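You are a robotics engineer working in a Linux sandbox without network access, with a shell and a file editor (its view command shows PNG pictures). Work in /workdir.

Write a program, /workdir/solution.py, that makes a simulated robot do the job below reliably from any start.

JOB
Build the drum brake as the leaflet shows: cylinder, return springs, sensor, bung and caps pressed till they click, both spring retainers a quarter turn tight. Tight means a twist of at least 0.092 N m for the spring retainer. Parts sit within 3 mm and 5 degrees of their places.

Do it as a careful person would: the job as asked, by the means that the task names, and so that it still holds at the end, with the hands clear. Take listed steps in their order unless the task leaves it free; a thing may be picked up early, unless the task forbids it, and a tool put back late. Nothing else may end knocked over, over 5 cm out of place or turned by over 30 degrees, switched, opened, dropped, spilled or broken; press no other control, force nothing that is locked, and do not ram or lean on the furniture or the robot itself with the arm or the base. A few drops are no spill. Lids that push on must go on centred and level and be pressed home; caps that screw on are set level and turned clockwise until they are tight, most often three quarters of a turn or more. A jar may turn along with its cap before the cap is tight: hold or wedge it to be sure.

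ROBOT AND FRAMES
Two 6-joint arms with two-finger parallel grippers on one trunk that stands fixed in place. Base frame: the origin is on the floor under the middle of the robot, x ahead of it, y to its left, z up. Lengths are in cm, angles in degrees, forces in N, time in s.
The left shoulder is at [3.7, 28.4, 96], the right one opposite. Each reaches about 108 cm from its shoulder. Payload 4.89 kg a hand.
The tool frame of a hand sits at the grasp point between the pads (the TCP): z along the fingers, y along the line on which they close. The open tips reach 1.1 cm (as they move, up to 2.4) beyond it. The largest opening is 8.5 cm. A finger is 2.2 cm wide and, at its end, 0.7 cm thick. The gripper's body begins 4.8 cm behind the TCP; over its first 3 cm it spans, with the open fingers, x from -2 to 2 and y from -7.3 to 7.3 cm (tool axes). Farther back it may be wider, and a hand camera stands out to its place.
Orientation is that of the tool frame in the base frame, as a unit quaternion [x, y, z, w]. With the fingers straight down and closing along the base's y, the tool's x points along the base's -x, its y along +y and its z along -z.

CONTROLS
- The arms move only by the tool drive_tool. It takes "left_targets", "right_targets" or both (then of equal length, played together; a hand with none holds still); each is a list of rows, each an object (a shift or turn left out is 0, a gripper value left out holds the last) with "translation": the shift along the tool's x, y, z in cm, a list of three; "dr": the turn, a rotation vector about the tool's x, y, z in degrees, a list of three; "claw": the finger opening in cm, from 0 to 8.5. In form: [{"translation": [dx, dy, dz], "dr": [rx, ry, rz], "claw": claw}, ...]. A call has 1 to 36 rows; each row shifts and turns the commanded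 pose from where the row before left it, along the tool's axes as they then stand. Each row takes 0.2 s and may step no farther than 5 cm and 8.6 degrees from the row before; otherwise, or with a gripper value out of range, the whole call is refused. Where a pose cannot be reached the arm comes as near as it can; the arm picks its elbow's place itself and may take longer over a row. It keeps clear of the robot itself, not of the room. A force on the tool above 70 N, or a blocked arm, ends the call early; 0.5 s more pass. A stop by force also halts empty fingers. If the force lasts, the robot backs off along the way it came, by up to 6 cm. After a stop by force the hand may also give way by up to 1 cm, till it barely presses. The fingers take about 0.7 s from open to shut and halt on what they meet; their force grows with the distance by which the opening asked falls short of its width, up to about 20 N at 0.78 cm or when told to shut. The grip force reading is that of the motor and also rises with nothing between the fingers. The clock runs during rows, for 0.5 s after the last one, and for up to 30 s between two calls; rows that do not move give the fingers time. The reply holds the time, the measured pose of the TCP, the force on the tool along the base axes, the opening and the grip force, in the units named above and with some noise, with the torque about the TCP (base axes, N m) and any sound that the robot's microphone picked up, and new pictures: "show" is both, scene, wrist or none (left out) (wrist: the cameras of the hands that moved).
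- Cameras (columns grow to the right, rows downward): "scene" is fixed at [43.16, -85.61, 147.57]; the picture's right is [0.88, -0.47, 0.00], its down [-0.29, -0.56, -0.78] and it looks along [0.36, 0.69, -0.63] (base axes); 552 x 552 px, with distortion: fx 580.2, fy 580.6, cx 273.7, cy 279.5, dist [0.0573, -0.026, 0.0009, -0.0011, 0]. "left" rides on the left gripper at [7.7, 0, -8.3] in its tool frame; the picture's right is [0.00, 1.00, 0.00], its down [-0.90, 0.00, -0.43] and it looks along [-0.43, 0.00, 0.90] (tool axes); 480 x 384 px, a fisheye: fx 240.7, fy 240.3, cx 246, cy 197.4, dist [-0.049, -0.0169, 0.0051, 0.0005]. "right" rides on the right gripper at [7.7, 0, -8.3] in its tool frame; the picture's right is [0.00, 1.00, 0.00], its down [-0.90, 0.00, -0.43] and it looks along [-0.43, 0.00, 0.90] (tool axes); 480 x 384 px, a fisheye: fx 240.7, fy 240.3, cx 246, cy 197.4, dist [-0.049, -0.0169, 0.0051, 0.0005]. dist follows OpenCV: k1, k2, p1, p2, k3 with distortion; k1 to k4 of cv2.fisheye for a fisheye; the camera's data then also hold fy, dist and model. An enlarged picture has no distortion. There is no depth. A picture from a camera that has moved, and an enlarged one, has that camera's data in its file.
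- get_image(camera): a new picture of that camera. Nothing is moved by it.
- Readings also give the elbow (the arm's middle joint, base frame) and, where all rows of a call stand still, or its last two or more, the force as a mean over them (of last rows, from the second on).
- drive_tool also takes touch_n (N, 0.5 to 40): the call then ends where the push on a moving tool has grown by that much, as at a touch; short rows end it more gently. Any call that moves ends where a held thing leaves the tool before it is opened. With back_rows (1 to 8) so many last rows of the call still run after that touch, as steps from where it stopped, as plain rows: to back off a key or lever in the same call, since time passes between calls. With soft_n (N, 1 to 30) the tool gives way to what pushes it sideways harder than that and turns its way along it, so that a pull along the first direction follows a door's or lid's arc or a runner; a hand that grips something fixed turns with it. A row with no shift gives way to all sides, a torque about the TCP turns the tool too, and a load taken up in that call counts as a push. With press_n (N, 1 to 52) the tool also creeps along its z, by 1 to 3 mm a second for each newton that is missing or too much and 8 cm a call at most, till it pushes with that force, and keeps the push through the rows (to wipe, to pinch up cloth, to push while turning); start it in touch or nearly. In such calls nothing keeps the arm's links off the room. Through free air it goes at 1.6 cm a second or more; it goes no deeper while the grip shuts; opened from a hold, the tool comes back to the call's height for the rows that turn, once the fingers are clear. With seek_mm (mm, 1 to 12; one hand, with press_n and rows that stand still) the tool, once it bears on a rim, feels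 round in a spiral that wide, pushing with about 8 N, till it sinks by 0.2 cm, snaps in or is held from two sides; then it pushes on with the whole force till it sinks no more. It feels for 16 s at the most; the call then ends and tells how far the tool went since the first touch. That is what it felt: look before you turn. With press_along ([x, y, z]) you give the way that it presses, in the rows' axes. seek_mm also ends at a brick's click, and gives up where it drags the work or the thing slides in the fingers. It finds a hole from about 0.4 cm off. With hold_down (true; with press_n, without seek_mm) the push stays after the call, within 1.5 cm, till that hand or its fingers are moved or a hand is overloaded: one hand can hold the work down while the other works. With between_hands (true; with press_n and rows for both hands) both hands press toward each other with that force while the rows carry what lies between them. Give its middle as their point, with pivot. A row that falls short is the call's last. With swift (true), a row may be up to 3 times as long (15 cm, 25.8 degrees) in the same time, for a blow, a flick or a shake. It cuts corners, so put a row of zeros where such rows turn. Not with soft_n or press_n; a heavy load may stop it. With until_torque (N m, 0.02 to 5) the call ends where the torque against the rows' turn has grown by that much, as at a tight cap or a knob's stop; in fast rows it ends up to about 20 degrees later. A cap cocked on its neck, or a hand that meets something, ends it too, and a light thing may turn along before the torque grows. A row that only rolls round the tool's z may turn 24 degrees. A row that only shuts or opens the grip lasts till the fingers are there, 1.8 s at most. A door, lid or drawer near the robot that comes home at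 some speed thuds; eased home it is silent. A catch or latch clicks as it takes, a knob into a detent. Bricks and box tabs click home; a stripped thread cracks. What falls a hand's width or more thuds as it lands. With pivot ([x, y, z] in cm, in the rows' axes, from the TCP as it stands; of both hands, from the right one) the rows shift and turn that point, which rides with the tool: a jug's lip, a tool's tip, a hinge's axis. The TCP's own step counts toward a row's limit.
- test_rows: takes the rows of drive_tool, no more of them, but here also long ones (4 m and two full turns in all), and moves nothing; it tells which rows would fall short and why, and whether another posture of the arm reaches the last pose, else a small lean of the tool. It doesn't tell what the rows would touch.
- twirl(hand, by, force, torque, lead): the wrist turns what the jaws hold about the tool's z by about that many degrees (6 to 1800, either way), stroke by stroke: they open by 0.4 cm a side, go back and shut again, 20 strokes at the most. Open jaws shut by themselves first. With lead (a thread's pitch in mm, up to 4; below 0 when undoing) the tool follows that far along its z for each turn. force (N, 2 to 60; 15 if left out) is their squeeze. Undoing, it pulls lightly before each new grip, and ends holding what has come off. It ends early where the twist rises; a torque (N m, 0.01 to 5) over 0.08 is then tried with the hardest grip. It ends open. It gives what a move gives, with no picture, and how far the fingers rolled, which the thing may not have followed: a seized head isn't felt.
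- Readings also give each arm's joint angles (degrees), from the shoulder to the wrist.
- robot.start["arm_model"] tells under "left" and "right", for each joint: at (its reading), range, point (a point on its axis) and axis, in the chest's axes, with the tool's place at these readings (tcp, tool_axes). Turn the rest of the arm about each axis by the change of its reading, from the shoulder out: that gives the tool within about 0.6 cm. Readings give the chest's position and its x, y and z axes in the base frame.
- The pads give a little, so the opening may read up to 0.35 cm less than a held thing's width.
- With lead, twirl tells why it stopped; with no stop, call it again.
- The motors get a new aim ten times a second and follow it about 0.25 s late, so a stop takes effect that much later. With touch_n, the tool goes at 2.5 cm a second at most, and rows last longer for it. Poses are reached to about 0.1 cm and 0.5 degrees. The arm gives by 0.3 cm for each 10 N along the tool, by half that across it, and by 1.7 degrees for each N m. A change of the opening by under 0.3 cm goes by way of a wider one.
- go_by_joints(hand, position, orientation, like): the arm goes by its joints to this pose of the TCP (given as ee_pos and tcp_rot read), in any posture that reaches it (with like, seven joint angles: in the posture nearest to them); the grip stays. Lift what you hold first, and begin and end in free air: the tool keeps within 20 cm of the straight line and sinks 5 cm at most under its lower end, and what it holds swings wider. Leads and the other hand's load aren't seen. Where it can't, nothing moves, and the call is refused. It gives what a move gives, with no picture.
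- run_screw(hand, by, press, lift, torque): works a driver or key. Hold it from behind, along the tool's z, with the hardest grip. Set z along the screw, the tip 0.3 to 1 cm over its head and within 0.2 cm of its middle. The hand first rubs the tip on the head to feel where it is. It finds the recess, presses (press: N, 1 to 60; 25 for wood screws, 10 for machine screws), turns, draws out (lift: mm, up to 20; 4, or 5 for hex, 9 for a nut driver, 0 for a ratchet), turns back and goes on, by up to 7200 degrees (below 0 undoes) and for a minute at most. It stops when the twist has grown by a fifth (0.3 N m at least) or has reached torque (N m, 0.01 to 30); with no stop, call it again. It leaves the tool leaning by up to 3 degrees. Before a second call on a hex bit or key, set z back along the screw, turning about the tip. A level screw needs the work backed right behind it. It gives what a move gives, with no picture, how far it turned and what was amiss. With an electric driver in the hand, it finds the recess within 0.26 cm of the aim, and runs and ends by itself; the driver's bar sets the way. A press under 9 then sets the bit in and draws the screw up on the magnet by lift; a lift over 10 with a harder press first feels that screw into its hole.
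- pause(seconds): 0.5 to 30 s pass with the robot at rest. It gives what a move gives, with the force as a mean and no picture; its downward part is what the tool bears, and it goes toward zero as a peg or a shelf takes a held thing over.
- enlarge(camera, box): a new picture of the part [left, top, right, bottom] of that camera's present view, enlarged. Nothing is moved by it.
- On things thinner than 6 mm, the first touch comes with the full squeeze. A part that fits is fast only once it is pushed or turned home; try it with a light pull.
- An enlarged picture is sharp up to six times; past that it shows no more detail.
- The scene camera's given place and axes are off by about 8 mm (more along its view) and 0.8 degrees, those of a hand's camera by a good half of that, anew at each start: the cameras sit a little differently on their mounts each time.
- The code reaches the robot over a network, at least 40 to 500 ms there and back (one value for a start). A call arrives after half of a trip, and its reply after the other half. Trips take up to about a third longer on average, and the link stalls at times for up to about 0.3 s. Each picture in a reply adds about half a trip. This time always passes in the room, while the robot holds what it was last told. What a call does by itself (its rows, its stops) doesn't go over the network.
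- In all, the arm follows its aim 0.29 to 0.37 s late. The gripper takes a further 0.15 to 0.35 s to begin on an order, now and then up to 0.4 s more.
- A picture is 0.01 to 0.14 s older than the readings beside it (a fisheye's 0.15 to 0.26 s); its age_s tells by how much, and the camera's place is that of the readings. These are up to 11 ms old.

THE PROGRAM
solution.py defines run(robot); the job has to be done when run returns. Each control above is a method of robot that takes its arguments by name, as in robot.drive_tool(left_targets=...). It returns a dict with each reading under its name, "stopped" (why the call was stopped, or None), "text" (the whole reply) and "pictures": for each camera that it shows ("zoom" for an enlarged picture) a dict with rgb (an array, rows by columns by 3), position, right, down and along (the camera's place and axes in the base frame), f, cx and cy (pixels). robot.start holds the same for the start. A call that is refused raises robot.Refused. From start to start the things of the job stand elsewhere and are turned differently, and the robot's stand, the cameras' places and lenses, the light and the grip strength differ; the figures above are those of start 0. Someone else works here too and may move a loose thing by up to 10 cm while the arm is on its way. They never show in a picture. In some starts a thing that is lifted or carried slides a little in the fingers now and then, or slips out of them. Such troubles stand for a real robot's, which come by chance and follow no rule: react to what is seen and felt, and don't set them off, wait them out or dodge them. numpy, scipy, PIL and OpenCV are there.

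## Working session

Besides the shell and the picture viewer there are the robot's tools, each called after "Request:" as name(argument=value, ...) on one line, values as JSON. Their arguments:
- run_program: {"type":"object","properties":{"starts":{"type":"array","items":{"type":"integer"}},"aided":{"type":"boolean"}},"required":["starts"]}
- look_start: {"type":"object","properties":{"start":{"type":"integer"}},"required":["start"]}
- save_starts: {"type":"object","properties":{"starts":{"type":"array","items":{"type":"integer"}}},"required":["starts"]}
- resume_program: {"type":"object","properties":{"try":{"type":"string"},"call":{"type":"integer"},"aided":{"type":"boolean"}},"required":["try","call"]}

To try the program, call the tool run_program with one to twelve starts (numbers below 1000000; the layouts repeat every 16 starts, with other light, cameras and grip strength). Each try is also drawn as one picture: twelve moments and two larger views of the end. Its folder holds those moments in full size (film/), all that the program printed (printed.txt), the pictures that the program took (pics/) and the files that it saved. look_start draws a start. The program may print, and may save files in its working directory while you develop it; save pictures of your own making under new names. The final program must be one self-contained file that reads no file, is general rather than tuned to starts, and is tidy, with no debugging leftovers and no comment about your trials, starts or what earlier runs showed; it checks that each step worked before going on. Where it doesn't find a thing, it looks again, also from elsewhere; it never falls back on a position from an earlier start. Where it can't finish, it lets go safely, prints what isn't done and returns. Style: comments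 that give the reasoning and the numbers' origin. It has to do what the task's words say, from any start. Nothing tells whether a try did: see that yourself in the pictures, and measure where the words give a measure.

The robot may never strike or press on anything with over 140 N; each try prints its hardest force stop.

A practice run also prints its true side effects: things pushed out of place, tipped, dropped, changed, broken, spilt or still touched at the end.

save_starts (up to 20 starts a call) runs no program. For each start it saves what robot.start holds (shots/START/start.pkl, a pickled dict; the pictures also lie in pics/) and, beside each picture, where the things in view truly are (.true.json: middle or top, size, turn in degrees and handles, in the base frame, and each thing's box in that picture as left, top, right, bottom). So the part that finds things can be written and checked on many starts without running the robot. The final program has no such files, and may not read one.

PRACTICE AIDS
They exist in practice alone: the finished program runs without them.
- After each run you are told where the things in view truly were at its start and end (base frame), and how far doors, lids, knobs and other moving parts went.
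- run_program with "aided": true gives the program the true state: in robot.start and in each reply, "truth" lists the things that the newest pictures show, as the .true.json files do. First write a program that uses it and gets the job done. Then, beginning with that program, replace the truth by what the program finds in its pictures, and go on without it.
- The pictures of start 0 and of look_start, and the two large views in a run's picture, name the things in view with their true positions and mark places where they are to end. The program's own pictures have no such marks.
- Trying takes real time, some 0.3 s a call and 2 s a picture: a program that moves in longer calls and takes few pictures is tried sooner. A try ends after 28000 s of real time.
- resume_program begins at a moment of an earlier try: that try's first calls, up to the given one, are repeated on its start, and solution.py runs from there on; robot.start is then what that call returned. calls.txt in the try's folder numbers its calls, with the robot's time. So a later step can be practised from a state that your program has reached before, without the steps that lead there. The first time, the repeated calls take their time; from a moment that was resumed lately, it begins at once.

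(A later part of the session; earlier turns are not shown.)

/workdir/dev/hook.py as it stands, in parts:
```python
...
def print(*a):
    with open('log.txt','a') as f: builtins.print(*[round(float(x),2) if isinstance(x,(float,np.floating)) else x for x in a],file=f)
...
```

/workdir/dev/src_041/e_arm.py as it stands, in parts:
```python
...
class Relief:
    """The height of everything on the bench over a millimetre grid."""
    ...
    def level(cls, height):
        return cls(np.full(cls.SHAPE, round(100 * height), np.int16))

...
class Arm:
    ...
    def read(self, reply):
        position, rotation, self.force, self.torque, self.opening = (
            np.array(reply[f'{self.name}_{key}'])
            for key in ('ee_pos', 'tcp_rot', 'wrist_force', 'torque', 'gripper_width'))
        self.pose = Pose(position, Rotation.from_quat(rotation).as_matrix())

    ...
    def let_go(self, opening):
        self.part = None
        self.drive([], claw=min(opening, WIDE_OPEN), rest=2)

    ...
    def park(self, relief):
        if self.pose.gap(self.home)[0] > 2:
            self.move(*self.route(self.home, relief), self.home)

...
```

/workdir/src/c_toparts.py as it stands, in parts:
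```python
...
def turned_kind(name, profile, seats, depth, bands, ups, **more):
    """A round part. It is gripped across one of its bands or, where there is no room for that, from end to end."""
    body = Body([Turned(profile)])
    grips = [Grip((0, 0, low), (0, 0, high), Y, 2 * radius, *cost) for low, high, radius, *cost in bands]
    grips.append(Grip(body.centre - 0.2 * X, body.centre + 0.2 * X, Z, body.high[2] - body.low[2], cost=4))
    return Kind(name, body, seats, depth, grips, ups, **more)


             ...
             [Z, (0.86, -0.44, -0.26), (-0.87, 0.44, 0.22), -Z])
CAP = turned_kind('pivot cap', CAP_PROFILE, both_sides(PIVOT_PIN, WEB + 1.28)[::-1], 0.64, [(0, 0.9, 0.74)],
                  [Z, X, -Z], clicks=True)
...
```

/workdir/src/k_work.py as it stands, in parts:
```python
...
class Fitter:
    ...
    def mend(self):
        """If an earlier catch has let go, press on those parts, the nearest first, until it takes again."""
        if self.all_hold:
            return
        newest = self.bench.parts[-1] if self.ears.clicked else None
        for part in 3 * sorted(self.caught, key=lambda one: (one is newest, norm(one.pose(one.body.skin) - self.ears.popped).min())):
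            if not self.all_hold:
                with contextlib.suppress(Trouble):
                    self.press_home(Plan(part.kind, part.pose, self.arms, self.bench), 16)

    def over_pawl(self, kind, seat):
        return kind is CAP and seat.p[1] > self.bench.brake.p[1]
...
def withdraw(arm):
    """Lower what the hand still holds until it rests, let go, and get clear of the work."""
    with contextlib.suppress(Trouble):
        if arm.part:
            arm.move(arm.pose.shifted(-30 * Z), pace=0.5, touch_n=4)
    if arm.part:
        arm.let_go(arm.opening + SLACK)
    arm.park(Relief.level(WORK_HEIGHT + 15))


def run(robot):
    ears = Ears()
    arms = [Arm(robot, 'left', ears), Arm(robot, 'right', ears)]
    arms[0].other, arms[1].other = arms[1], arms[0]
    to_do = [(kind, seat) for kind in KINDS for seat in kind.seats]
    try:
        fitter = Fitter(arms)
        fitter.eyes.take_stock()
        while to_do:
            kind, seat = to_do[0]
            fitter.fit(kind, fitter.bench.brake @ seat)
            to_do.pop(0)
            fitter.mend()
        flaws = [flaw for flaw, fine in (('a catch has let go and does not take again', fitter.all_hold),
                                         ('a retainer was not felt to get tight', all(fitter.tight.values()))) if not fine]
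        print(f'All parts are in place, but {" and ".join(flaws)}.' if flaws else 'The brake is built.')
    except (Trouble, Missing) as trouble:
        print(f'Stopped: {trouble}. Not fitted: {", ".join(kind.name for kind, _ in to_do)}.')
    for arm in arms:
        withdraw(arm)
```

```bash
cd /workdir; cat src/b_solids.py | head -5; cat src/c_shapes.py | head -80
```

```text
# ---------------------------------------------------------------------------- solids

FAR = 1.2    # distances to a solid are known up to here; no clearance that is asked for is larger


# ---------------------------------------------------------------------------- the brake

# The brake's frame is that of the leaflet's top view: its origin is in the middle of the backing
# plate's face, x points to the blue shoe and y to the cylinder. Places on the shoes are those of
# the blue one; the silver one is its mirror image.
SLOT, BOSS, BUNG_HOLE, CABLE_POST = (0, 8.8), (-4.6, -1.4), (0, -4.2), (3.6, -4.6)
HOLD_PIN, STRUT_PIN, PIVOT_PIN = (9.2, -0.8), (7.2, 3.0), (8.4, 4.8)
RED_HOLE, GREEN_HOLE = (6.1, 5.6), (5.2, -6.6)
PLATE_RADIUS, HUB_TOP = 12.5, 0.15
PADS, WEB = 0.3, 2.27    # heights of the pads that bear the shoes, and of a seated shoe's web
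BENCH, TRAY = -3.0, -2.0  # the plate stands on a pedestal
BENCH_FRONT, BENCH_HALF = -22.5, 65
SOCKETS = (-32.7, -7), (41.3, 11.2)  # on the trays, for the sensor and the bung


def mirrored(place, side):
    return side * place[0], place[1]


def sided(loop, side):
    """An outline on the blue side (1) or its mirror image (-1), still anticlockwise."""
    return (np.array(loop) * (side, 1))[::side]


def plate_body():
    slot = Slab(arc((0, 0), 12.15, 0, 360)[:-1], -0.4, 0, [(*BUNG_HOLE, 0.67)])
    slot.loops.append(np.array([(-1.25, -0.63), (-1.25, 0.63), (1.25, 0.63), (1.25, -0.63)]) + SLOT)
    cable = [(-3.9, -5.0, 0.3), (-2.2, -5.9, 0.55), (0, -6.2, 0.7), (1.9, -5.8, 0.8), (3.3, -4.9, 0.8)]
    return Body([
        slot, ring(0, 0, -0.4, 0.6, 12.15, PLATE_RADIUS - 0.04), rod((0, 0, 0), (0, 0, HUB_TOP), 1.2),
        *[ring(x, y, 0, 0.22, 0.27, 0.53) for x in (-1.7, 1.7) for y in (-1.7, 1.7)],
        *[Slab(sided(band(10.17, 11.5, -80, 66), side), 0, PADS) for side in (1, -1)],
        *[peg(*mirrored(HOLD_PIN, side), 0, 5.2, 0.2) for side in (1, -1)],
        ring(*BOSS, 0, 1.15, 0.475, 0.98), Box((-1.2, 1.2), (-10.4, -8.4), (0, 2.85)),
        rod((*CABLE_POST, 0), (*CABLE_POST, WEB), 0.6), peg(*CABLE_POST, WEB, 3.52, 0.24),
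        *[rod(a, b, 0.3) for a, b in zip(cable, cable[1:])]], step=0.2)


def trays_body():
    """The two trays that are screwed down beside the plate, with their rests and sockets."""
    rests = [(-40.5, 10.8, 0.4, 0.7, 1.12), (-34.5, 10.8, 0.4, 0.7, 1.12), (-41.8, 5, 0.4, 0.7, 1.12),
             (-33.2, 5, 0.4, 0.7, 1.12), (-44.1, -1, 0.6, 0.8, 1.55), (-30.9, -1, 0.6, 0.8, 1.55),
             (-41, -6.05, 1.7, 0.24, 0.8), (-41, -7.95, 1.7, 0.24, 0.8), (37, 5.4, 0.5, 0.8, 0.85),
             (-44, -13, 0.2, 0.62, 0.95), (-31, -13, 0.2, 0.62, 0.95)]
    for x in (-41.5, -33.5):
        rests += [(x, -11.8, 0.92, 0.2, 1.8), (x, -14.2, 0.92, 0.2, 1.8), (x, -13, 0.92, 1, 0.7)]
    solids = [Box((x - a, x + a), (y - b, y + b), (TRAY, TRAY + h)) for x, y, a, b, h in rests]
    solids += [ring(*SOCKETS[0], TRAY, TRAY + 1.5, 0.49, 0.78), ring(*SOCKETS[1], TRAY, TRAY + 0.82, 0.68, 0.98)]
    for left, right in ((-45.95, -29.05), (29.05, 43.95)):
        solids.append(Box((left, right), (-16.5, 14.35), (BENCH, TRAY)))
        solids += [ring(x, y, TRAY, TRAY + 0.1, 0.15, 0.3) for x in (left + 0.65, right - 0.65) for y in (-15.9, 13.7)]
    return Body(solids, step=0.2)


def shoe_body(side):
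    def ends(radius):  # the web is cut off straight, at the anchor and at the piston
        return -np.degrees(np.arccos(1.25 / radius)), np.degrees(np.arccos(4.5 / radius))

    web = np.vstack([arc((0, 0), 10.75, *ends(10.75)), arc((0, 0), 6.8, *ends(6.8)[::-1])])
    holes = [(*mirrored(at, side), r) for at, r in ((HOLD_PIN, 0.26), (RED_HOLE, 0.3), (GREEN_HOLE, 0.3))]
    top = WEB - PADS
    return Body([Slab(sided(web, side), top - 0.34, top, holes),
                 Slab(sided(band(10.75, 10.98, -78, 62.8), side), 0, 3.56),
                 Slab(sided(band(10.98, 11.4, -66, 52), side), 0.04, 3.53),
                 peg(*mirrored(STRUT_PIN, side), top, 2.82 if side > 0 else 3.55, 0.23),
                 peg(*mirrored(PIVOT_PIN, side), top, 3.88, 0.28)], step=0.15)


def cylinder_body():
    barrel = [(0.97, -2.5), (1.05, -2.6), (1.35, -2.6), (1.35, 2.6), (1.05, 2.6), (0.97, 2.5)]
    return Body([Turned(barrel, (0, 0, 2.9), X), rod((-0.6, 0, 2.9), (0.6, 0, 2.9), 1.35),
                 Box((-1.7, 1.7), (-1, 1), (0.68, 1.8)), Box((-1.2, 1.2), (-0.58, 0.58), (0, 0.75))])


def spring_body(coil, hook):
    solids = [rod((-coil, 0, 0), (coil, 0, 0), 0.51)]
    for s in (1, -1):
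        solids += [rod((s * (coil + 0.45), 0, 0), (s * (hook - 0.1), 0, 0), 0.1),
```

```bash
cd /workdir && python - <<'E'
import re
p='src/c_toparts.py';s=open(p).read()
a="CAP = turned_kind('pivot cap'"
s=s.replace(a,"# The pawl's cap comes second: it holds the pawl down, and nothing should shake it afterwards.\n"+a)
open(p,'w').write(s)
p='src/k_work.py';s=open(p).read()
s=s.replace("""    except (Trouble, Missing) as trouble:
        print(f'Stopped""","""    except Exception as trouble:  # whatever the reason, the hands may not stay in the work
        print(f'Stopped""")
s=s.replace("""    for arm in arms:
        withdraw(arm)""","""    for arm in sorted(arms, key=lambda one: not one.part):
        withdraw(arm)""")
s=s.replace("""    if arm.part:
        arm.let_go(arm.opening + SLACK)
    arm.park(Relief.level(WORK_HEIGHT + 15))""","""    with contextlib.suppress(Trouble):
        if arm.part:
            arm.let_go(arm.opening + SLACK)
        arm.park(Relief.level(WORK_HEIGHT + 15))""")
open(p,'w').write(s)
E
cp -r src dev/src_045; ./build; cp solution.py dev/solution_045.py; grep -n "log(\|DEBUG\|truth\|open(\|pickle" solution.py; tail -36 solution.py
```

```text
2329 lines; longest 138
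789:    return -np.diff(np.log(rgb + np.float32(10)))
798:    image = cv2.GaussianBlur(np.log(rgb.astype(np.float32) + 30), (0, 0), blur)
1220:    grey = np.log(view.sample(view.rgb, points).mean(2, dtype=np.float32) + 30)
            except Trouble as trouble:
                print(f'{kind.name}: {trouble}')
        raise Trouble(f'the {kind.name} could not be fitted')


def withdraw(arm):
    """Lower what the hand still holds until it rests, let go, and get clear of the work."""
    with contextlib.suppress(Trouble):
        if arm.part:
            arm.move(arm.pose.shifted(-30 * Z), pace=0.5, touch_n=4)
    with contextlib.suppress(Trouble):
        if arm.part:
            arm.let_go(arm.opening + SLACK)
        arm.park(Relief.level(WORK_HEIGHT + 15))


def run(robot):
    ears = Ears()
    arms = [Arm(robot, 'left', ears), Arm(robot, 'right', ears)]
    arms[0].other, arms[1].other = arms[1], arms[0]
    to_do = [(kind, seat) for kind in KINDS for seat in kind.seats]
    try:
        fitter = Fitter(arms)
        fitter.eyes.take_stock()
        while to_do:
            kind, seat = to_do[0]
            fitter.fit(kind, fitter.bench.brake @ seat)
            to_do.pop(0)
            fitter.mend()
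        flaws = [flaw for flaw, fine in (('a catch has let go and does not take again', fitter.all_hold),
                                         ('a retainer was not felt to get tight', all(fitter.tight.values()))) if not fine]
        print(f'All parts are in place, but {" and ".join(flaws)}.' if flaws else 'The brake is built.')
    except Exception as trouble:  # whatever the reason, the hands may not stay in the work
        print(f'Stopped: {trouble}. Not fitted: {", ".join(kind.name for kind, _ in to_do)}.')
    for arm in sorted(arms, key=lambda one: not one.part):
        withdraw(arm)
```

Request:
run_program(starts=[109,110,111,112,113,114,115,116])

```text
start 109: the program ran to its end; ended at 2035 s after 745 calls; force stops 0; side effects: none; picture: runs/045_start109/film.png
truly, at the start (base frame, cm): brake piston middle [61.7, 25.1, 75.2], turned -82.0 degrees; brake piston middle [70.1, 39.8, 76.2], turned -82.0 degrees; silver brake shoe middle [84.5, 17.5, 75.9], turned -85.0 degrees; blue brake shoe middle [80.9, -23.0, 75.9], turned 76.0 degrees; adjuster strut middle [64.4, 44.8, 75.5], turned -90.0 degrees; yellow hold-down spring middle [71.3, -47.4, 74.7], turned -13.0 degrees; yellow hold-down spring middle [70.3, -38.0, 76.1], turned 33.0 degrees; handbrake lever middle [73.2, -53.3, 74.6], turned 64.0 degrees; adjuster pawl middle [62.3, -48.1, 74.3], turned -103.0 degrees; wheel cylinder middle [99.2, 41.9, 76.1], turned 130.0 degrees; red return spring middle [76.8, 43.0, 75.8], turned 96.0 degrees; green return spring middle [82.0, 33.1, 76.2], turned 166.0 degrees; spring retainer middle [87.7, -54.8, 74.4], turned -135.0 degrees; spring retainer middle [71.0, -10.8, 74.4], turned 89.0 degrees; white pivot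 cap middle [62.7, -23.5, 74.5], turned 78.0 degrees; orange speed sensor middle [97.8, 30.6, 76.0], turned 117.0 degrees
truly, at the end (base frame, cm): brake piston middle [89.3, 1.5, 79.1], turned 90.0 degrees; brake piston middle [89.3, -3.5, 79.1], turned -90.0 degrees; silver brake shoe middle [80.0, 5.3, 79.2], turned -90.0 degrees; blue brake shoe middle [80.0, -7.3, 79.2], turned -90.0 degrees; adjuster strut middle [83.5, -1.0, 79.4], turned -90.0 degrees; yellow hold-down spring middle [79.7, -10.3, 80.4], turned -142.0 degrees; yellow hold-down spring middle [79.7, 8.1, 80.4], turned 131.0 degrees; handbrake lever middle [80.7, -7.0, 79.9], turned -90.0 degrees; adjuster pawl middle [83.8, 5.1, 79.9], turned -88.0 degrees; wheel cylinder middle [89.3, -1.0, 78.4], turned 90.0 degrees; red return spring middle [86.1, -1.0, 79.5], turned -90.0 degrees; green return spring middle [73.9, -1.0, 79.5], turned 90.0 degrees; spring retainer middle [79.7, -10.2, 82.0], turned 169.0 degrees; spring retainer middle [79.7, 8.2, 82.0], turned -32.0 degrees; white pivot cap middle [85.3, 7.3, 81.0], turned 47.0 degrees; white pivot cap middle [85.3, -9.4, 81.0], turned 82.0 degrees
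sensor: it slipped out of the fingers
The brake is built.

start 110: the program ran to its end; ended at 2048 s after 869 calls; force stops 0; side effects: none; picture: runs/045_start110/film.png
truly, at the start (base frame, cm): brake piston middle [88.7, 42.7, 75.2], turned -116.0 degrees; brake piston middle [71.5, 37.5, 76.2], turned 76.0 degrees; silver brake shoe middle [72.6, 6.9, 75.9], turned -83.0 degrees; blue brake shoe middle [88.8, -23.6, 75.9], turned -87.0 degrees; adjuster strut middle [80.4, 26.8, 76.7], turned 5.0 degrees; yellow hold-down spring middle [66.8, -6.8, 75.1], turned 159.0 degrees; yellow hold-down spring middle [62.7, -29.0, 75.1], turned -87.0 degrees; handbrake lever middle [108.0, -34.0, 74.6], turned 22.0 degrees; adjuster pawl middle [90.4, -40.8, 75.3], turned -112.0 degrees; wheel cylinder middle [70.1, 18.3, 76.1], turned 60.0 degrees; red return spring middle [64.4, 39.3, 75.1], turned -107.0 degrees; green return spring middle [78.5, 35.7, 75.5], turned 111.0 degrees; spring retainer middle [73.7, -19.5, 74.4], turned 155.0 degrees; spring retainer middle [66.3, -34.4, 75.0], turned -6.0 degrees; white pivot cap middle [100.8, -52.4, 74.5], turned 5.0 degrees; white pivot cap middle [78.8, -46.0, 75.5], turned 97.0 degrees
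truly, at the end (base frame, cm): brake piston middle [89.3, -8.5, 79.1], turned -90.0 degrees; brake piston middle [89.3, -3.5, 79.1], turned 90.0 degrees; silver brake shoe middle [80.0, 0.3, 79.2], turned -90.0 degrees; blue brake shoe middle [80.1, -12.4, 79.2], turned -91.0 degrees; adjuster strut middle [83.5, -6.1, 79.4], turned -90.0 degrees; yellow hold-down spring middle [79.7, 3.1, 80.4], turned -112.0 degrees; yellow hold-down spring middle [79.6, -15.3, 80.4], turned -12.0 degrees; handbrake lever middle [80.7, -12.0, 79.9], turned -91.0 degrees; adjuster pawl middle [83.8, 0.1, 79.9], turned -89.0 degrees; wheel cylinder middle [89.3, -6.0, 78.4], turned 90.0 degrees; red return spring middle [86.1, -6.0, 79.5], turned 90.0 degrees; green return spring middle [73.9, -6.0, 79.5], turned 90.0 degrees; spring retainer middle [79.7, 3.2, 82.0], turned 34.0 degrees; spring retainer middle [79.7, -15.2, 82.0], turned -159.0 degrees; white pivot cap middle [85.3, 2.3, 81.0], turned 78.0 degrees; white pivot cap middle [85.3, -14.5, 81.0], turned 119.0 degrees
spring retainer: it is not where it was seen
The brake is built.

start 111: the program ran to its end; ended at 1903 s after 799 calls; force stops 0; side effects: none; picture: runs/045_start111/film.png
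truly, at the start (base frame, cm): brake piston middle [70.4, 33.8, 76.2], turned 175.0 degrees; brake piston middle [90.1, 42.6, 75.2], turned -139.0 degrees; silver brake shoe middle [80.5, 13.7, 75.9], turned -82.0 degrees; blue brake shoe middle [76.9, -24.0, 75.9], turned 93.0 degrees; adjuster strut middle [98.8, 26.6, 74.8], turned 101.0 degrees; yellow hold-down spring middle [98.0, -11.8, 75.1], turned -54.0 degrees; yellow hold-down spring middle [81.5, -39.1, 76.1], turned 24.0 degrees; handbrake lever middle [96.7, -37.8, 74.6], turned 18.0 degrees; adjuster pawl middle [75.4, -57.9, 74.3], turned 6.0 degrees; wheel cylinder middle [61.8, 31.6, 76.1], turned 117.0 degrees; red return spring middle [79.6, 35.1, 75.9], turned -40.0 degrees; green return spring middle [96.1, 7.7, 74.9], turned -107.0 degrees; spring retainer middle [90.5, -49.1, 75.4], turned -149.0 degrees; spring retainer middle [67.0, -15.3, 74.4], turned 73.0 degrees; white pivot cap middle [71.0, -44.9, 75.5], turned -154.0 degrees; white pivot cap middle [78.6, -52.2, 74.5], turned -69.0 degrees
truly, at the end (base frame, cm): brake piston middle [89.3, -3.5, 79.1], turned 90.0 degrees; brake piston middle [89.3, -8.5, 79.1], turned -90.0 degrees; silver brake shoe middle [79.9, 0.3, 79.2], turned -90.0 degrees; blue brake shoe middle [80.0, -12.3, 79.2], turned -90.0 degrees; adjuster strut middle [83.5, -6.0, 79.4], turned -90.0 degrees; yellow hold-down spring middle [79.6, 3.2, 80.4], turned 24.0 degrees; yellow hold-down spring middle [79.7, -15.1, 80.4], turned 99.0 degrees; handbrake lever middle [80.6, -12.1, 79.9], turned -90.0 degrees; adjuster pawl middle [83.7, 0.1, 79.8], turned -89.0 degrees; wheel cylinder middle [89.3, -6.0, 78.4], turned 90.0 degrees; red return spring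 middle [86.1, -6.0, 79.5], turned 90.0 degrees; green return spring middle [73.9, -6.0, 79.5], turned 90.0 degrees; spring retainer middle [79.7, -15.2, 82.0], turned 91.0 degrees; spring retainer middle [79.7, 3.2, 82.0], turned -22.0 degrees; white pivot cap middle [85.3, -14.5, 81.1], turned 36.0 degrees; white pivot cap middle [85.2, 2.4, 81.1], turned 79.0 degrees
pivot cap: the pawl under it is not flat
pivot cap: the pawl under it is not flat
The brake is built.

start 112: the program ran to its end; ended at 1765 s after 703 calls; force stops 0; side effects: none; picture: runs/045_start112/film.png
truly, at the start (base frame, cm): brake piston middle [77.3, 47.5, 75.2], turned 116.0 degrees; brake piston middle [61.2, 45.0, 75.2], turned -76.0 degrees; silver brake shoe middle [83.1, 12.5, 75.9], turned -99.0 degrees; blue brake shoe middle [73.5, -14.8, 75.9], turned -130.0 degrees; adjuster strut middle [79.5, 36.5, 76.7], turned -90.0 degrees; yellow hold-down spring middle [85.7, -58.2, 75.1], turned 80.0 degrees; yellow hold-down spring middle [93.4, -19.8, 75.1], turned -131.0 degrees; handbrake lever middle [103.8, -40.3, 74.6], turned 40.0 degrees; adjuster pawl middle [89.6, -36.8, 75.3], turned 86.0 degrees; wheel cylinder middle [101.3, 30.0, 76.1], turned -99.0 degrees; red return spring middle [83.6, 36.2, 75.5], turned -96.0 degrees; green return spring middle [95.4, 43.6, 75.2], turned -157.0 degrees; spring retainer middle [73.6, -50.9, 74.4], turned 51.0 degrees; spring retainer middle [77.7, -28.1, 74.4], turned 73.0 degrees; white pivot cap middle [87.8, -51.7, 74.5], turned -141.0 degrees; white pivot cap middle [92.4, -50.2, 74.5], turned 119.0 degrees
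truly, at the end (base frame, cm): brake piston middle [89.3, 1.5, 79.1], turned 90.0 degrees; brake piston middle [89.3, -3.5, 79.1], turned -90.0 degrees; silver brake shoe middle [79.9, 5.3, 79.2], turned -90.0 degrees; blue brake shoe middle [80.0, -7.3, 79.2], turned -90.0 degrees; adjuster strut middle [83.5, -1.0, 79.4], turned -90.0 degrees; yellow hold-down spring middle [79.7, -10.2, 80.4], turned 156.0 degrees; yellow hold-down spring middle [79.7, 8.2, 80.4], turned -81.0 degrees; handbrake lever middle [80.6, -7.0, 79.9], turned -90.0 degrees; adjuster pawl middle [83.8, 5.1, 79.9], turned -89.0 degrees; wheel cylinder middle [89.3, -1.0, 78.4], turned -90.0 degrees; red return spring middle [86.1, -1.0, 79.5], turned -90.0 degrees; green return spring middle [73.9, -1.0, 79.5], turned -90.0 degrees; spring retainer middle [79.7, -10.2, 82.0], turned -2.0 degrees; spring retainer middle [79.7, 8.2, 82.0], turned -38.0 degrees; white pivot cap middle [85.2, 7.3, 81.0], turned -48.0 degrees; white pivot cap middle [85.3, -9.4, 81.0], turned 43.0 degrees
piston: it slipped out of the fingers
red return spring: the fingers met something on their way down
The brake is built.

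start 113: the program ran to its end; ended at 1942 s after 730 calls; force stops 0; side effects: none; picture: runs/045_start113/film.png
truly, at the start (base frame, cm): brake piston middle [66.2, 12.3, 75.2], turned 118.0 degrees; brake piston middle [63.1, -4.3, 75.2], turned 18.0 degrees; silver brake shoe middle [81.5, 4.9, 75.9], turned -106.0 degrees; blue brake shoe middle [80.8, -27.9, 75.9], turned -79.0 degrees; adjuster strut middle [80.2, 25.7, 75.8], turned -3.0 degrees; yellow hold-down spring middle [65.2, -61.9, 75.1], turned -32.0 degrees; yellow hold-down spring middle [60.6, -32.6, 75.1], turned 2.0 degrees; handbrake lever middle [79.5, -43.9, 75.6], turned 172.0 degrees; adjuster pawl middle [65.9, -47.0, 74.7], turned 36.0 degrees; wheel cylinder middle [100.8, 28.8, 76.1], turned -13.0 degrees; red return spring middle [70.8, 34.4, 75.8], turned 35.0 degrees; green return spring middle [96.5, 17.8, 74.9], turned 100.0 degrees; spring retainer middle [76.5, -61.9, 74.4], turned 59.0 degrees; spring retainer middle [86.3, -39.0, 75.0], turned -1.0 degrees; white pivot cap middle [76.3, -56.4, 74.5], turned 46.0 degrees; white pivot cap middle [88.9, -45.2, 75.5], turned 90.0 degrees
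truly, at the end (base frame, cm): brake piston middle [89.3, -13.5, 79.1], turned -90.0 degrees; brake piston middle [89.3, -8.5, 79.1], turned 90.0 degrees; silver brake shoe middle [80.0, -4.7, 79.2], turned -90.0 degrees; blue brake shoe middle [80.0, -17.3, 79.2], turned -90.0 degrees; adjuster strut middle [83.4, -11.0, 79.4], turned -90.0 degrees; yellow hold-down spring middle [79.7, -20.2, 80.4], turned -7.0 degrees; yellow hold-down spring middle [79.7, -1.8, 80.4], turned 83.0 degrees; handbrake lever middle [80.6, -17.0, 79.9], turned -90.0 degrees; adjuster pawl middle [83.8, -4.9, 79.9], turned -88.0 degrees; wheel cylinder middle [89.3, -11.0, 78.4], turned -90.0 degrees; red return spring middle [86.1, -11.0, 79.5], turned 90.0 degrees; green return spring middle [73.9, -11.0, 79.5], turned -90.0 degrees; spring retainer middle [79.7, -20.2, 82.0], turned -11.0 degrees; spring retainer middle [79.7, -1.8, 82.0], turned 4.0 degrees; white pivot cap middle [85.2, -2.7, 81.0], turned -16.0 degrees; white pivot cap middle [85.2, -19.4, 81.0], turned 67.0 degrees
The brake is built.

start 114: the program ran to its end; ended at 2111 s after 797 calls; force stops 0; side effects: none; picture: runs/045_start114/film.png
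truly, at the start (base frame, cm): brake piston middle [61.5, 22.4, 75.2], turned 86.0 degrees; brake piston middle [70.5, 44.5, 75.2], turned 71.0 degrees; silver brake shoe middle [73.5, 12.9, 75.9], turned -96.0 degrees; blue brake shoe middle [79.5, -28.3, 75.9], turned -85.0 degrees; adjuster strut middle [79.8, 29.6, 76.2], turned -24.0 degrees; yellow hold-down spring middle [86.0, -55.5, 75.1], turned -96.0 degrees; yellow hold-down spring middle [71.7, -55.8, 75.1], turned 65.0 degrees; handbrake lever middle [105.2, -43.5, 74.6], turned 68.0 degrees; adjuster pawl middle [96.0, -28.8, 74.3], turned -53.0 degrees; wheel cylinder middle [65.2, 43.4, 76.1], turned -69.0 degrees; red return spring middle [99.7, 33.7, 75.1], turned -143.0 degrees; green return spring middle [82.1, 36.8, 75.8], turned -169.0 degrees; spring retainer middle [75.1, -49.7, 75.4], turned -10.0 degrees; spring retainer middle [69.5, -45.5, 75.4], turned -97.0 degrees; white pivot cap middle [61.4, -23.4, 74.5], turned -161.0 degrees; white pivot cap middle [62.3, -31.4, 74.5], turned -19.0 degrees
truly, at the end (base frame, cm): brake piston middle [89.3, -3.5, 79.1], turned 90.0 degrees; brake piston middle [89.3, -8.5, 79.1], turned -90.0 degrees; silver brake shoe middle [80.0, 0.3, 79.2], turned -90.0 degrees; blue brake shoe middle [80.0, -12.3, 79.2], turned -90.0 degrees; adjuster strut middle [83.5, -6.0, 79.4], turned -90.0 degrees; yellow hold-down spring middle [79.6, 3.1, 80.4], turned 8.0 degrees; yellow hold-down spring middle [79.7, -15.2, 80.4], turned 155.0 degrees; handbrake lever middle [80.6, -11.9, 79.9], turned -90.0 degrees; adjuster pawl middle [83.8, 0.1, 79.8], turned -89.0 degrees; wheel cylinder middle [89.3, -6.0, 78.4], turned 90.0 degrees; red return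 spring middle [86.1, -6.0, 79.5], turned 90.0 degrees; green return spring middle [73.9, -6.0, 79.5], turned 90.0 degrees; spring retainer middle [79.7, -15.2, 82.0], turned -75.0 degrees; spring retainer middle [79.7, 3.2, 82.0], turned -146.0 degrees; white pivot cap middle [85.3, -14.4, 81.1], turned -144.0 degrees; white pivot cap middle [85.2, 2.4, 81.1], turned 71.0 degrees
bung: it is not where it was seen
bung: it slipped out of the fingers
pivot cap: it did not click
The brake is built.

start 115: the program ran to its end; ended at 1997 s after 707 calls; force stops 0; side effects: none; picture: runs/045_start115/film.png
truly, at the start (base frame, cm): brake piston middle [81.5, 52.0, 75.3], turned 77.0 degrees; brake piston middle [84.4, 35.4, 76.2], turned -32.0 degrees; silver brake shoe middle [83.0, 20.0, 75.9], turned -94.0 degrees; blue brake shoe middle [82.6, -10.5, 75.9], turned -91.0 degrees; adjuster strut middle [62.8, 27.2, 74.8], turned 124.0 degrees; yellow hold-down spring middle [89.6, -34.6, 76.1], turned 52.0 degrees; yellow hold-down spring middle [66.9, 1.8, 75.1], turned -80.0 degrees; handbrake lever middle [84.8, -49.3, 74.6], turned 57.0 degrees; adjuster pawl middle [74.9, -31.9, 75.3], turned 152.0 degrees; wheel cylinder middle [69.9, 55.5, 76.1], turned 55.0 degrees; red return spring middle [98.2, 44.6, 74.9], turned -80.0 degrees; green return spring middle [88.7, 49.7, 75.4], turned -139.0 degrees; spring retainer middle [66.2, -20.8, 74.4], turned -71.0 degrees; spring retainer middle [98.2, -32.1, 74.4], turned 5.0 degrees; white pivot cap middle [66.9, -15.8, 74.5], turned 129.0 degrees; white pivot cap middle [89.6, -25.1, 75.5], turned -12.0 degrees
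truly, at the end (base frame, cm): brake piston middle [89.3, 1.4, 79.1], turned -89.0 degrees; brake piston middle [89.3, 6.5, 79.1], turned 90.0 degrees; silver brake shoe middle [80.0, 10.4, 79.2], turned -89.0 degrees; blue brake shoe middle [80.0, -2.3, 79.2], turned -90.0 degrees; adjuster strut middle [83.4, 4.0, 79.4], turned -90.0 degrees; yellow hold-down spring middle [79.7, -5.1, 80.4], turned -170.0 degrees; yellow hold-down spring middle [79.6, 13.2, 80.4], turned 16.0 degrees; handbrake lever middle [80.6, -1.9, 79.9], turned -90.0 degrees; adjuster pawl middle [83.8, 10.3, 79.9], turned -89.0 degrees; wheel cylinder middle [89.3, 4.0, 78.4], turned -90.0 degrees; red return spring middle [86.1, 4.0, 79.5], turned -90.0 degrees; green return spring middle [73.9, 4.0, 79.5], turned 90.0 degrees; spring retainer middle [79.7, 13.2, 82.0], turned -164.0 degrees; spring retainer middle [79.7, -5.2, 82.0], turned -56.0 degrees; white pivot cap middle [85.2, 12.5, 81.0], turned 86.0 degrees; white pivot cap middle [85.3, -4.4, 81.0], turned -62.0 degrees
pivot cap: the pawl under it is not flat
The brake is built.

start 116: the program ran to its end; ended at 1924 s after 753 calls; force stops 0; side effects: none; picture: runs/045_start116/film.png
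truly, at the start (base frame, cm): brake piston middle [61.9, 24.2, 75.2], turned 158.0 degrees; brake piston middle [73.9, 38.0, 75.2], turned 158.0 degrees; silver brake shoe middle [64.4, -6.8, 75.9], turned -27.0 degrees; blue brake shoe middle [75.7, -27.3, 75.9], turned -94.0 degrees; adjuster strut middle [80.1, 15.6, 75.3], turned 121.0 degrees; yellow hold-down spring middle [61.9, -31.3, 75.1], turned 94.0 degrees; yellow hold-down spring middle [90.8, -35.6, 75.1], turned 133.0 degrees; handbrake lever middle [96.7, -63.4, 74.6], turned 103.0 degrees; adjuster pawl middle [66.2, -59.6, 74.3], turned 147.0 degrees; wheel cylinder middle [97.5, 23.7, 76.1], turned -17.0 degrees; red return spring middle [86.4, 33.7, 75.9], turned -102.0 degrees; green return spring middle [100.3, 14.3, 74.9], turned -88.0 degrees; spring retainer middle [78.6, -59.9, 74.4], turned -116.0 degrees; spring retainer middle [66.4, -36.2, 74.4], turned 0.0 degrees; white pivot cap middle [97.5, -29.3, 74.5], turned -169.0 degrees; white pivot cap middle [79.6, -51.3, 75.5], turned 124.0 degrees
truly, at the end (base frame, cm): brake piston middle [89.3, -8.5, 79.1], turned 90.0 degrees; brake piston middle [89.3, -13.5, 79.1], turned -90.0 degrees; silver brake shoe middle [80.0, -4.7, 79.2], turned -90.0 degrees; blue brake shoe middle [80.1, -17.3, 79.2], turned -90.0 degrees; adjuster strut middle [83.5, -11.0, 79.4], turned -90.0 degrees; yellow hold-down spring middle [79.7, -1.9, 80.4], turned -172.0 degrees; yellow hold-down spring middle [79.6, -20.2, 80.4], turned -143.0 degrees; handbrake lever middle [80.6, -17.0, 79.9], turned -90.0 degrees; adjuster pawl middle [83.7, -4.9, 79.8], turned -90.0 degrees; wheel cylinder middle [89.3, -11.0, 78.4], turned -90.0 degrees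; red return spring middle [86.1, -11.0, 79.5], turned 90.0 degrees; green return spring middle [73.9, -11.0, 79.5], turned 90.0 degrees; spring retainer middle [79.7, -20.2, 82.0], turned 159.0 degrees; spring retainer middle [79.7, -1.8, 82.0], turned -75.0 degrees; white pivot cap middle [85.3, -19.4, 81.1], turned 177.0 degrees; white pivot cap middle [85.3, -2.6, 81.1], turned 126.0 degrees
pawl: it slipped out of the fingers
The brake is built.
```

View /workdir/runs/045_start111/film.png

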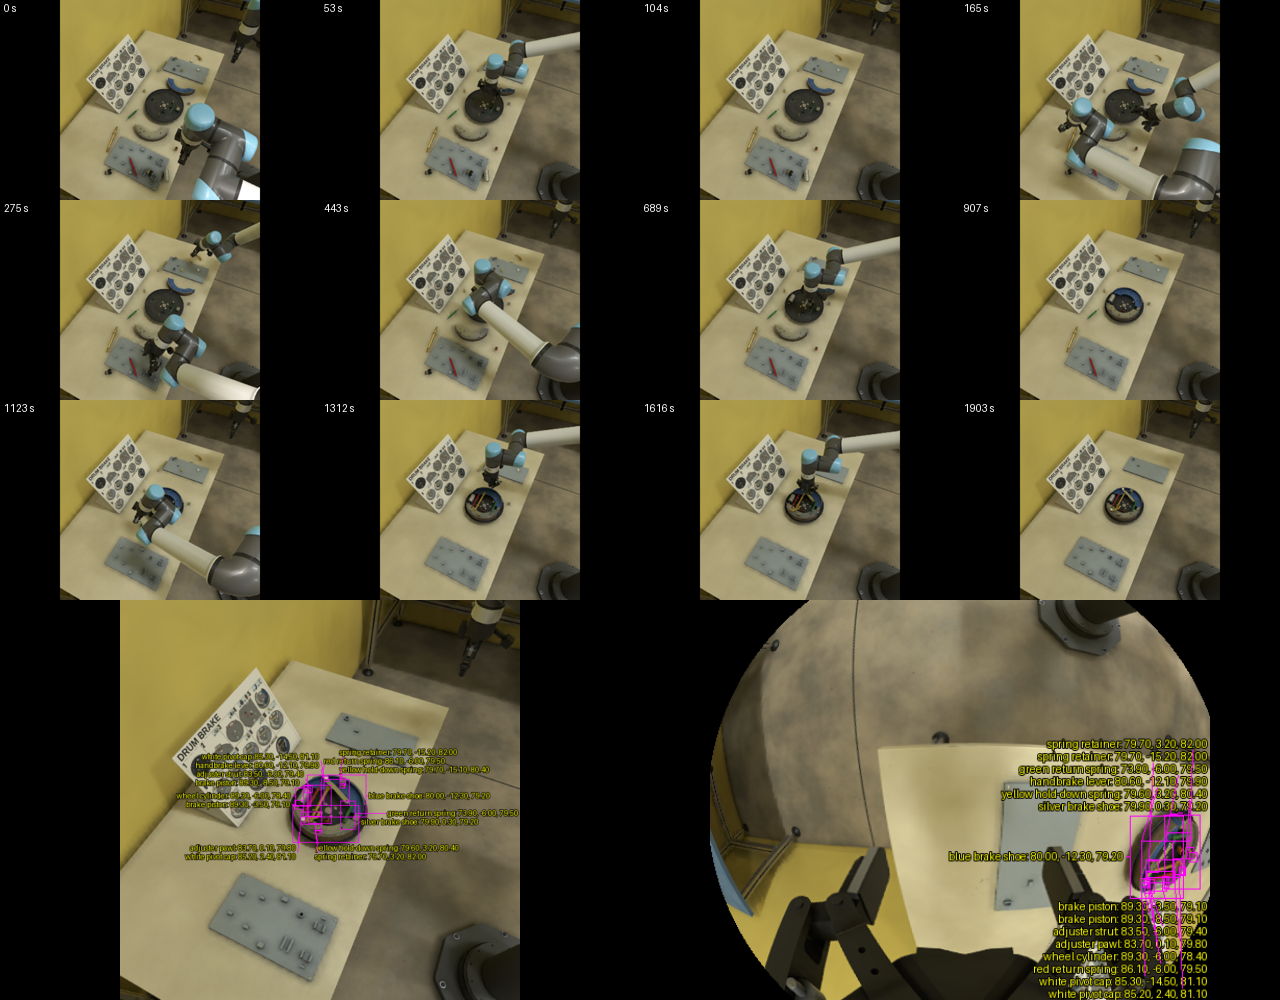

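```bash
cd /workdir; ls runs/045_start111 runs/045_start111/film; ls runs/045_start111/pics | tail -8; tail -5 runs/045_start111/calls.txt | cut -c1-200
```

```text
runs/045_start111:
calls.txt
film
film.png
pics
printed.txt
solution.py

runs/045_start111/film:
00_0s.png
01_53s.png
02_104s.png
03_165s.png
04_275s.png
05_443s.png
06_689s.png
07_907s.png
08_1123s.png
09_1312s.png
10_1616s.png
11_1903s.png
857_zoom.json
857_zoom.png
859_zoom.json
859_zoom.png
861_zoom.json
861_zoom.png
863_zoom.json
863_zoom.png
795 1892.7 s drive_tool
796 1892.8 s enlarge
797 1895.8 s drive_tool
798 1895.9 s enlarge
799 1902.5 s drive_tool
```

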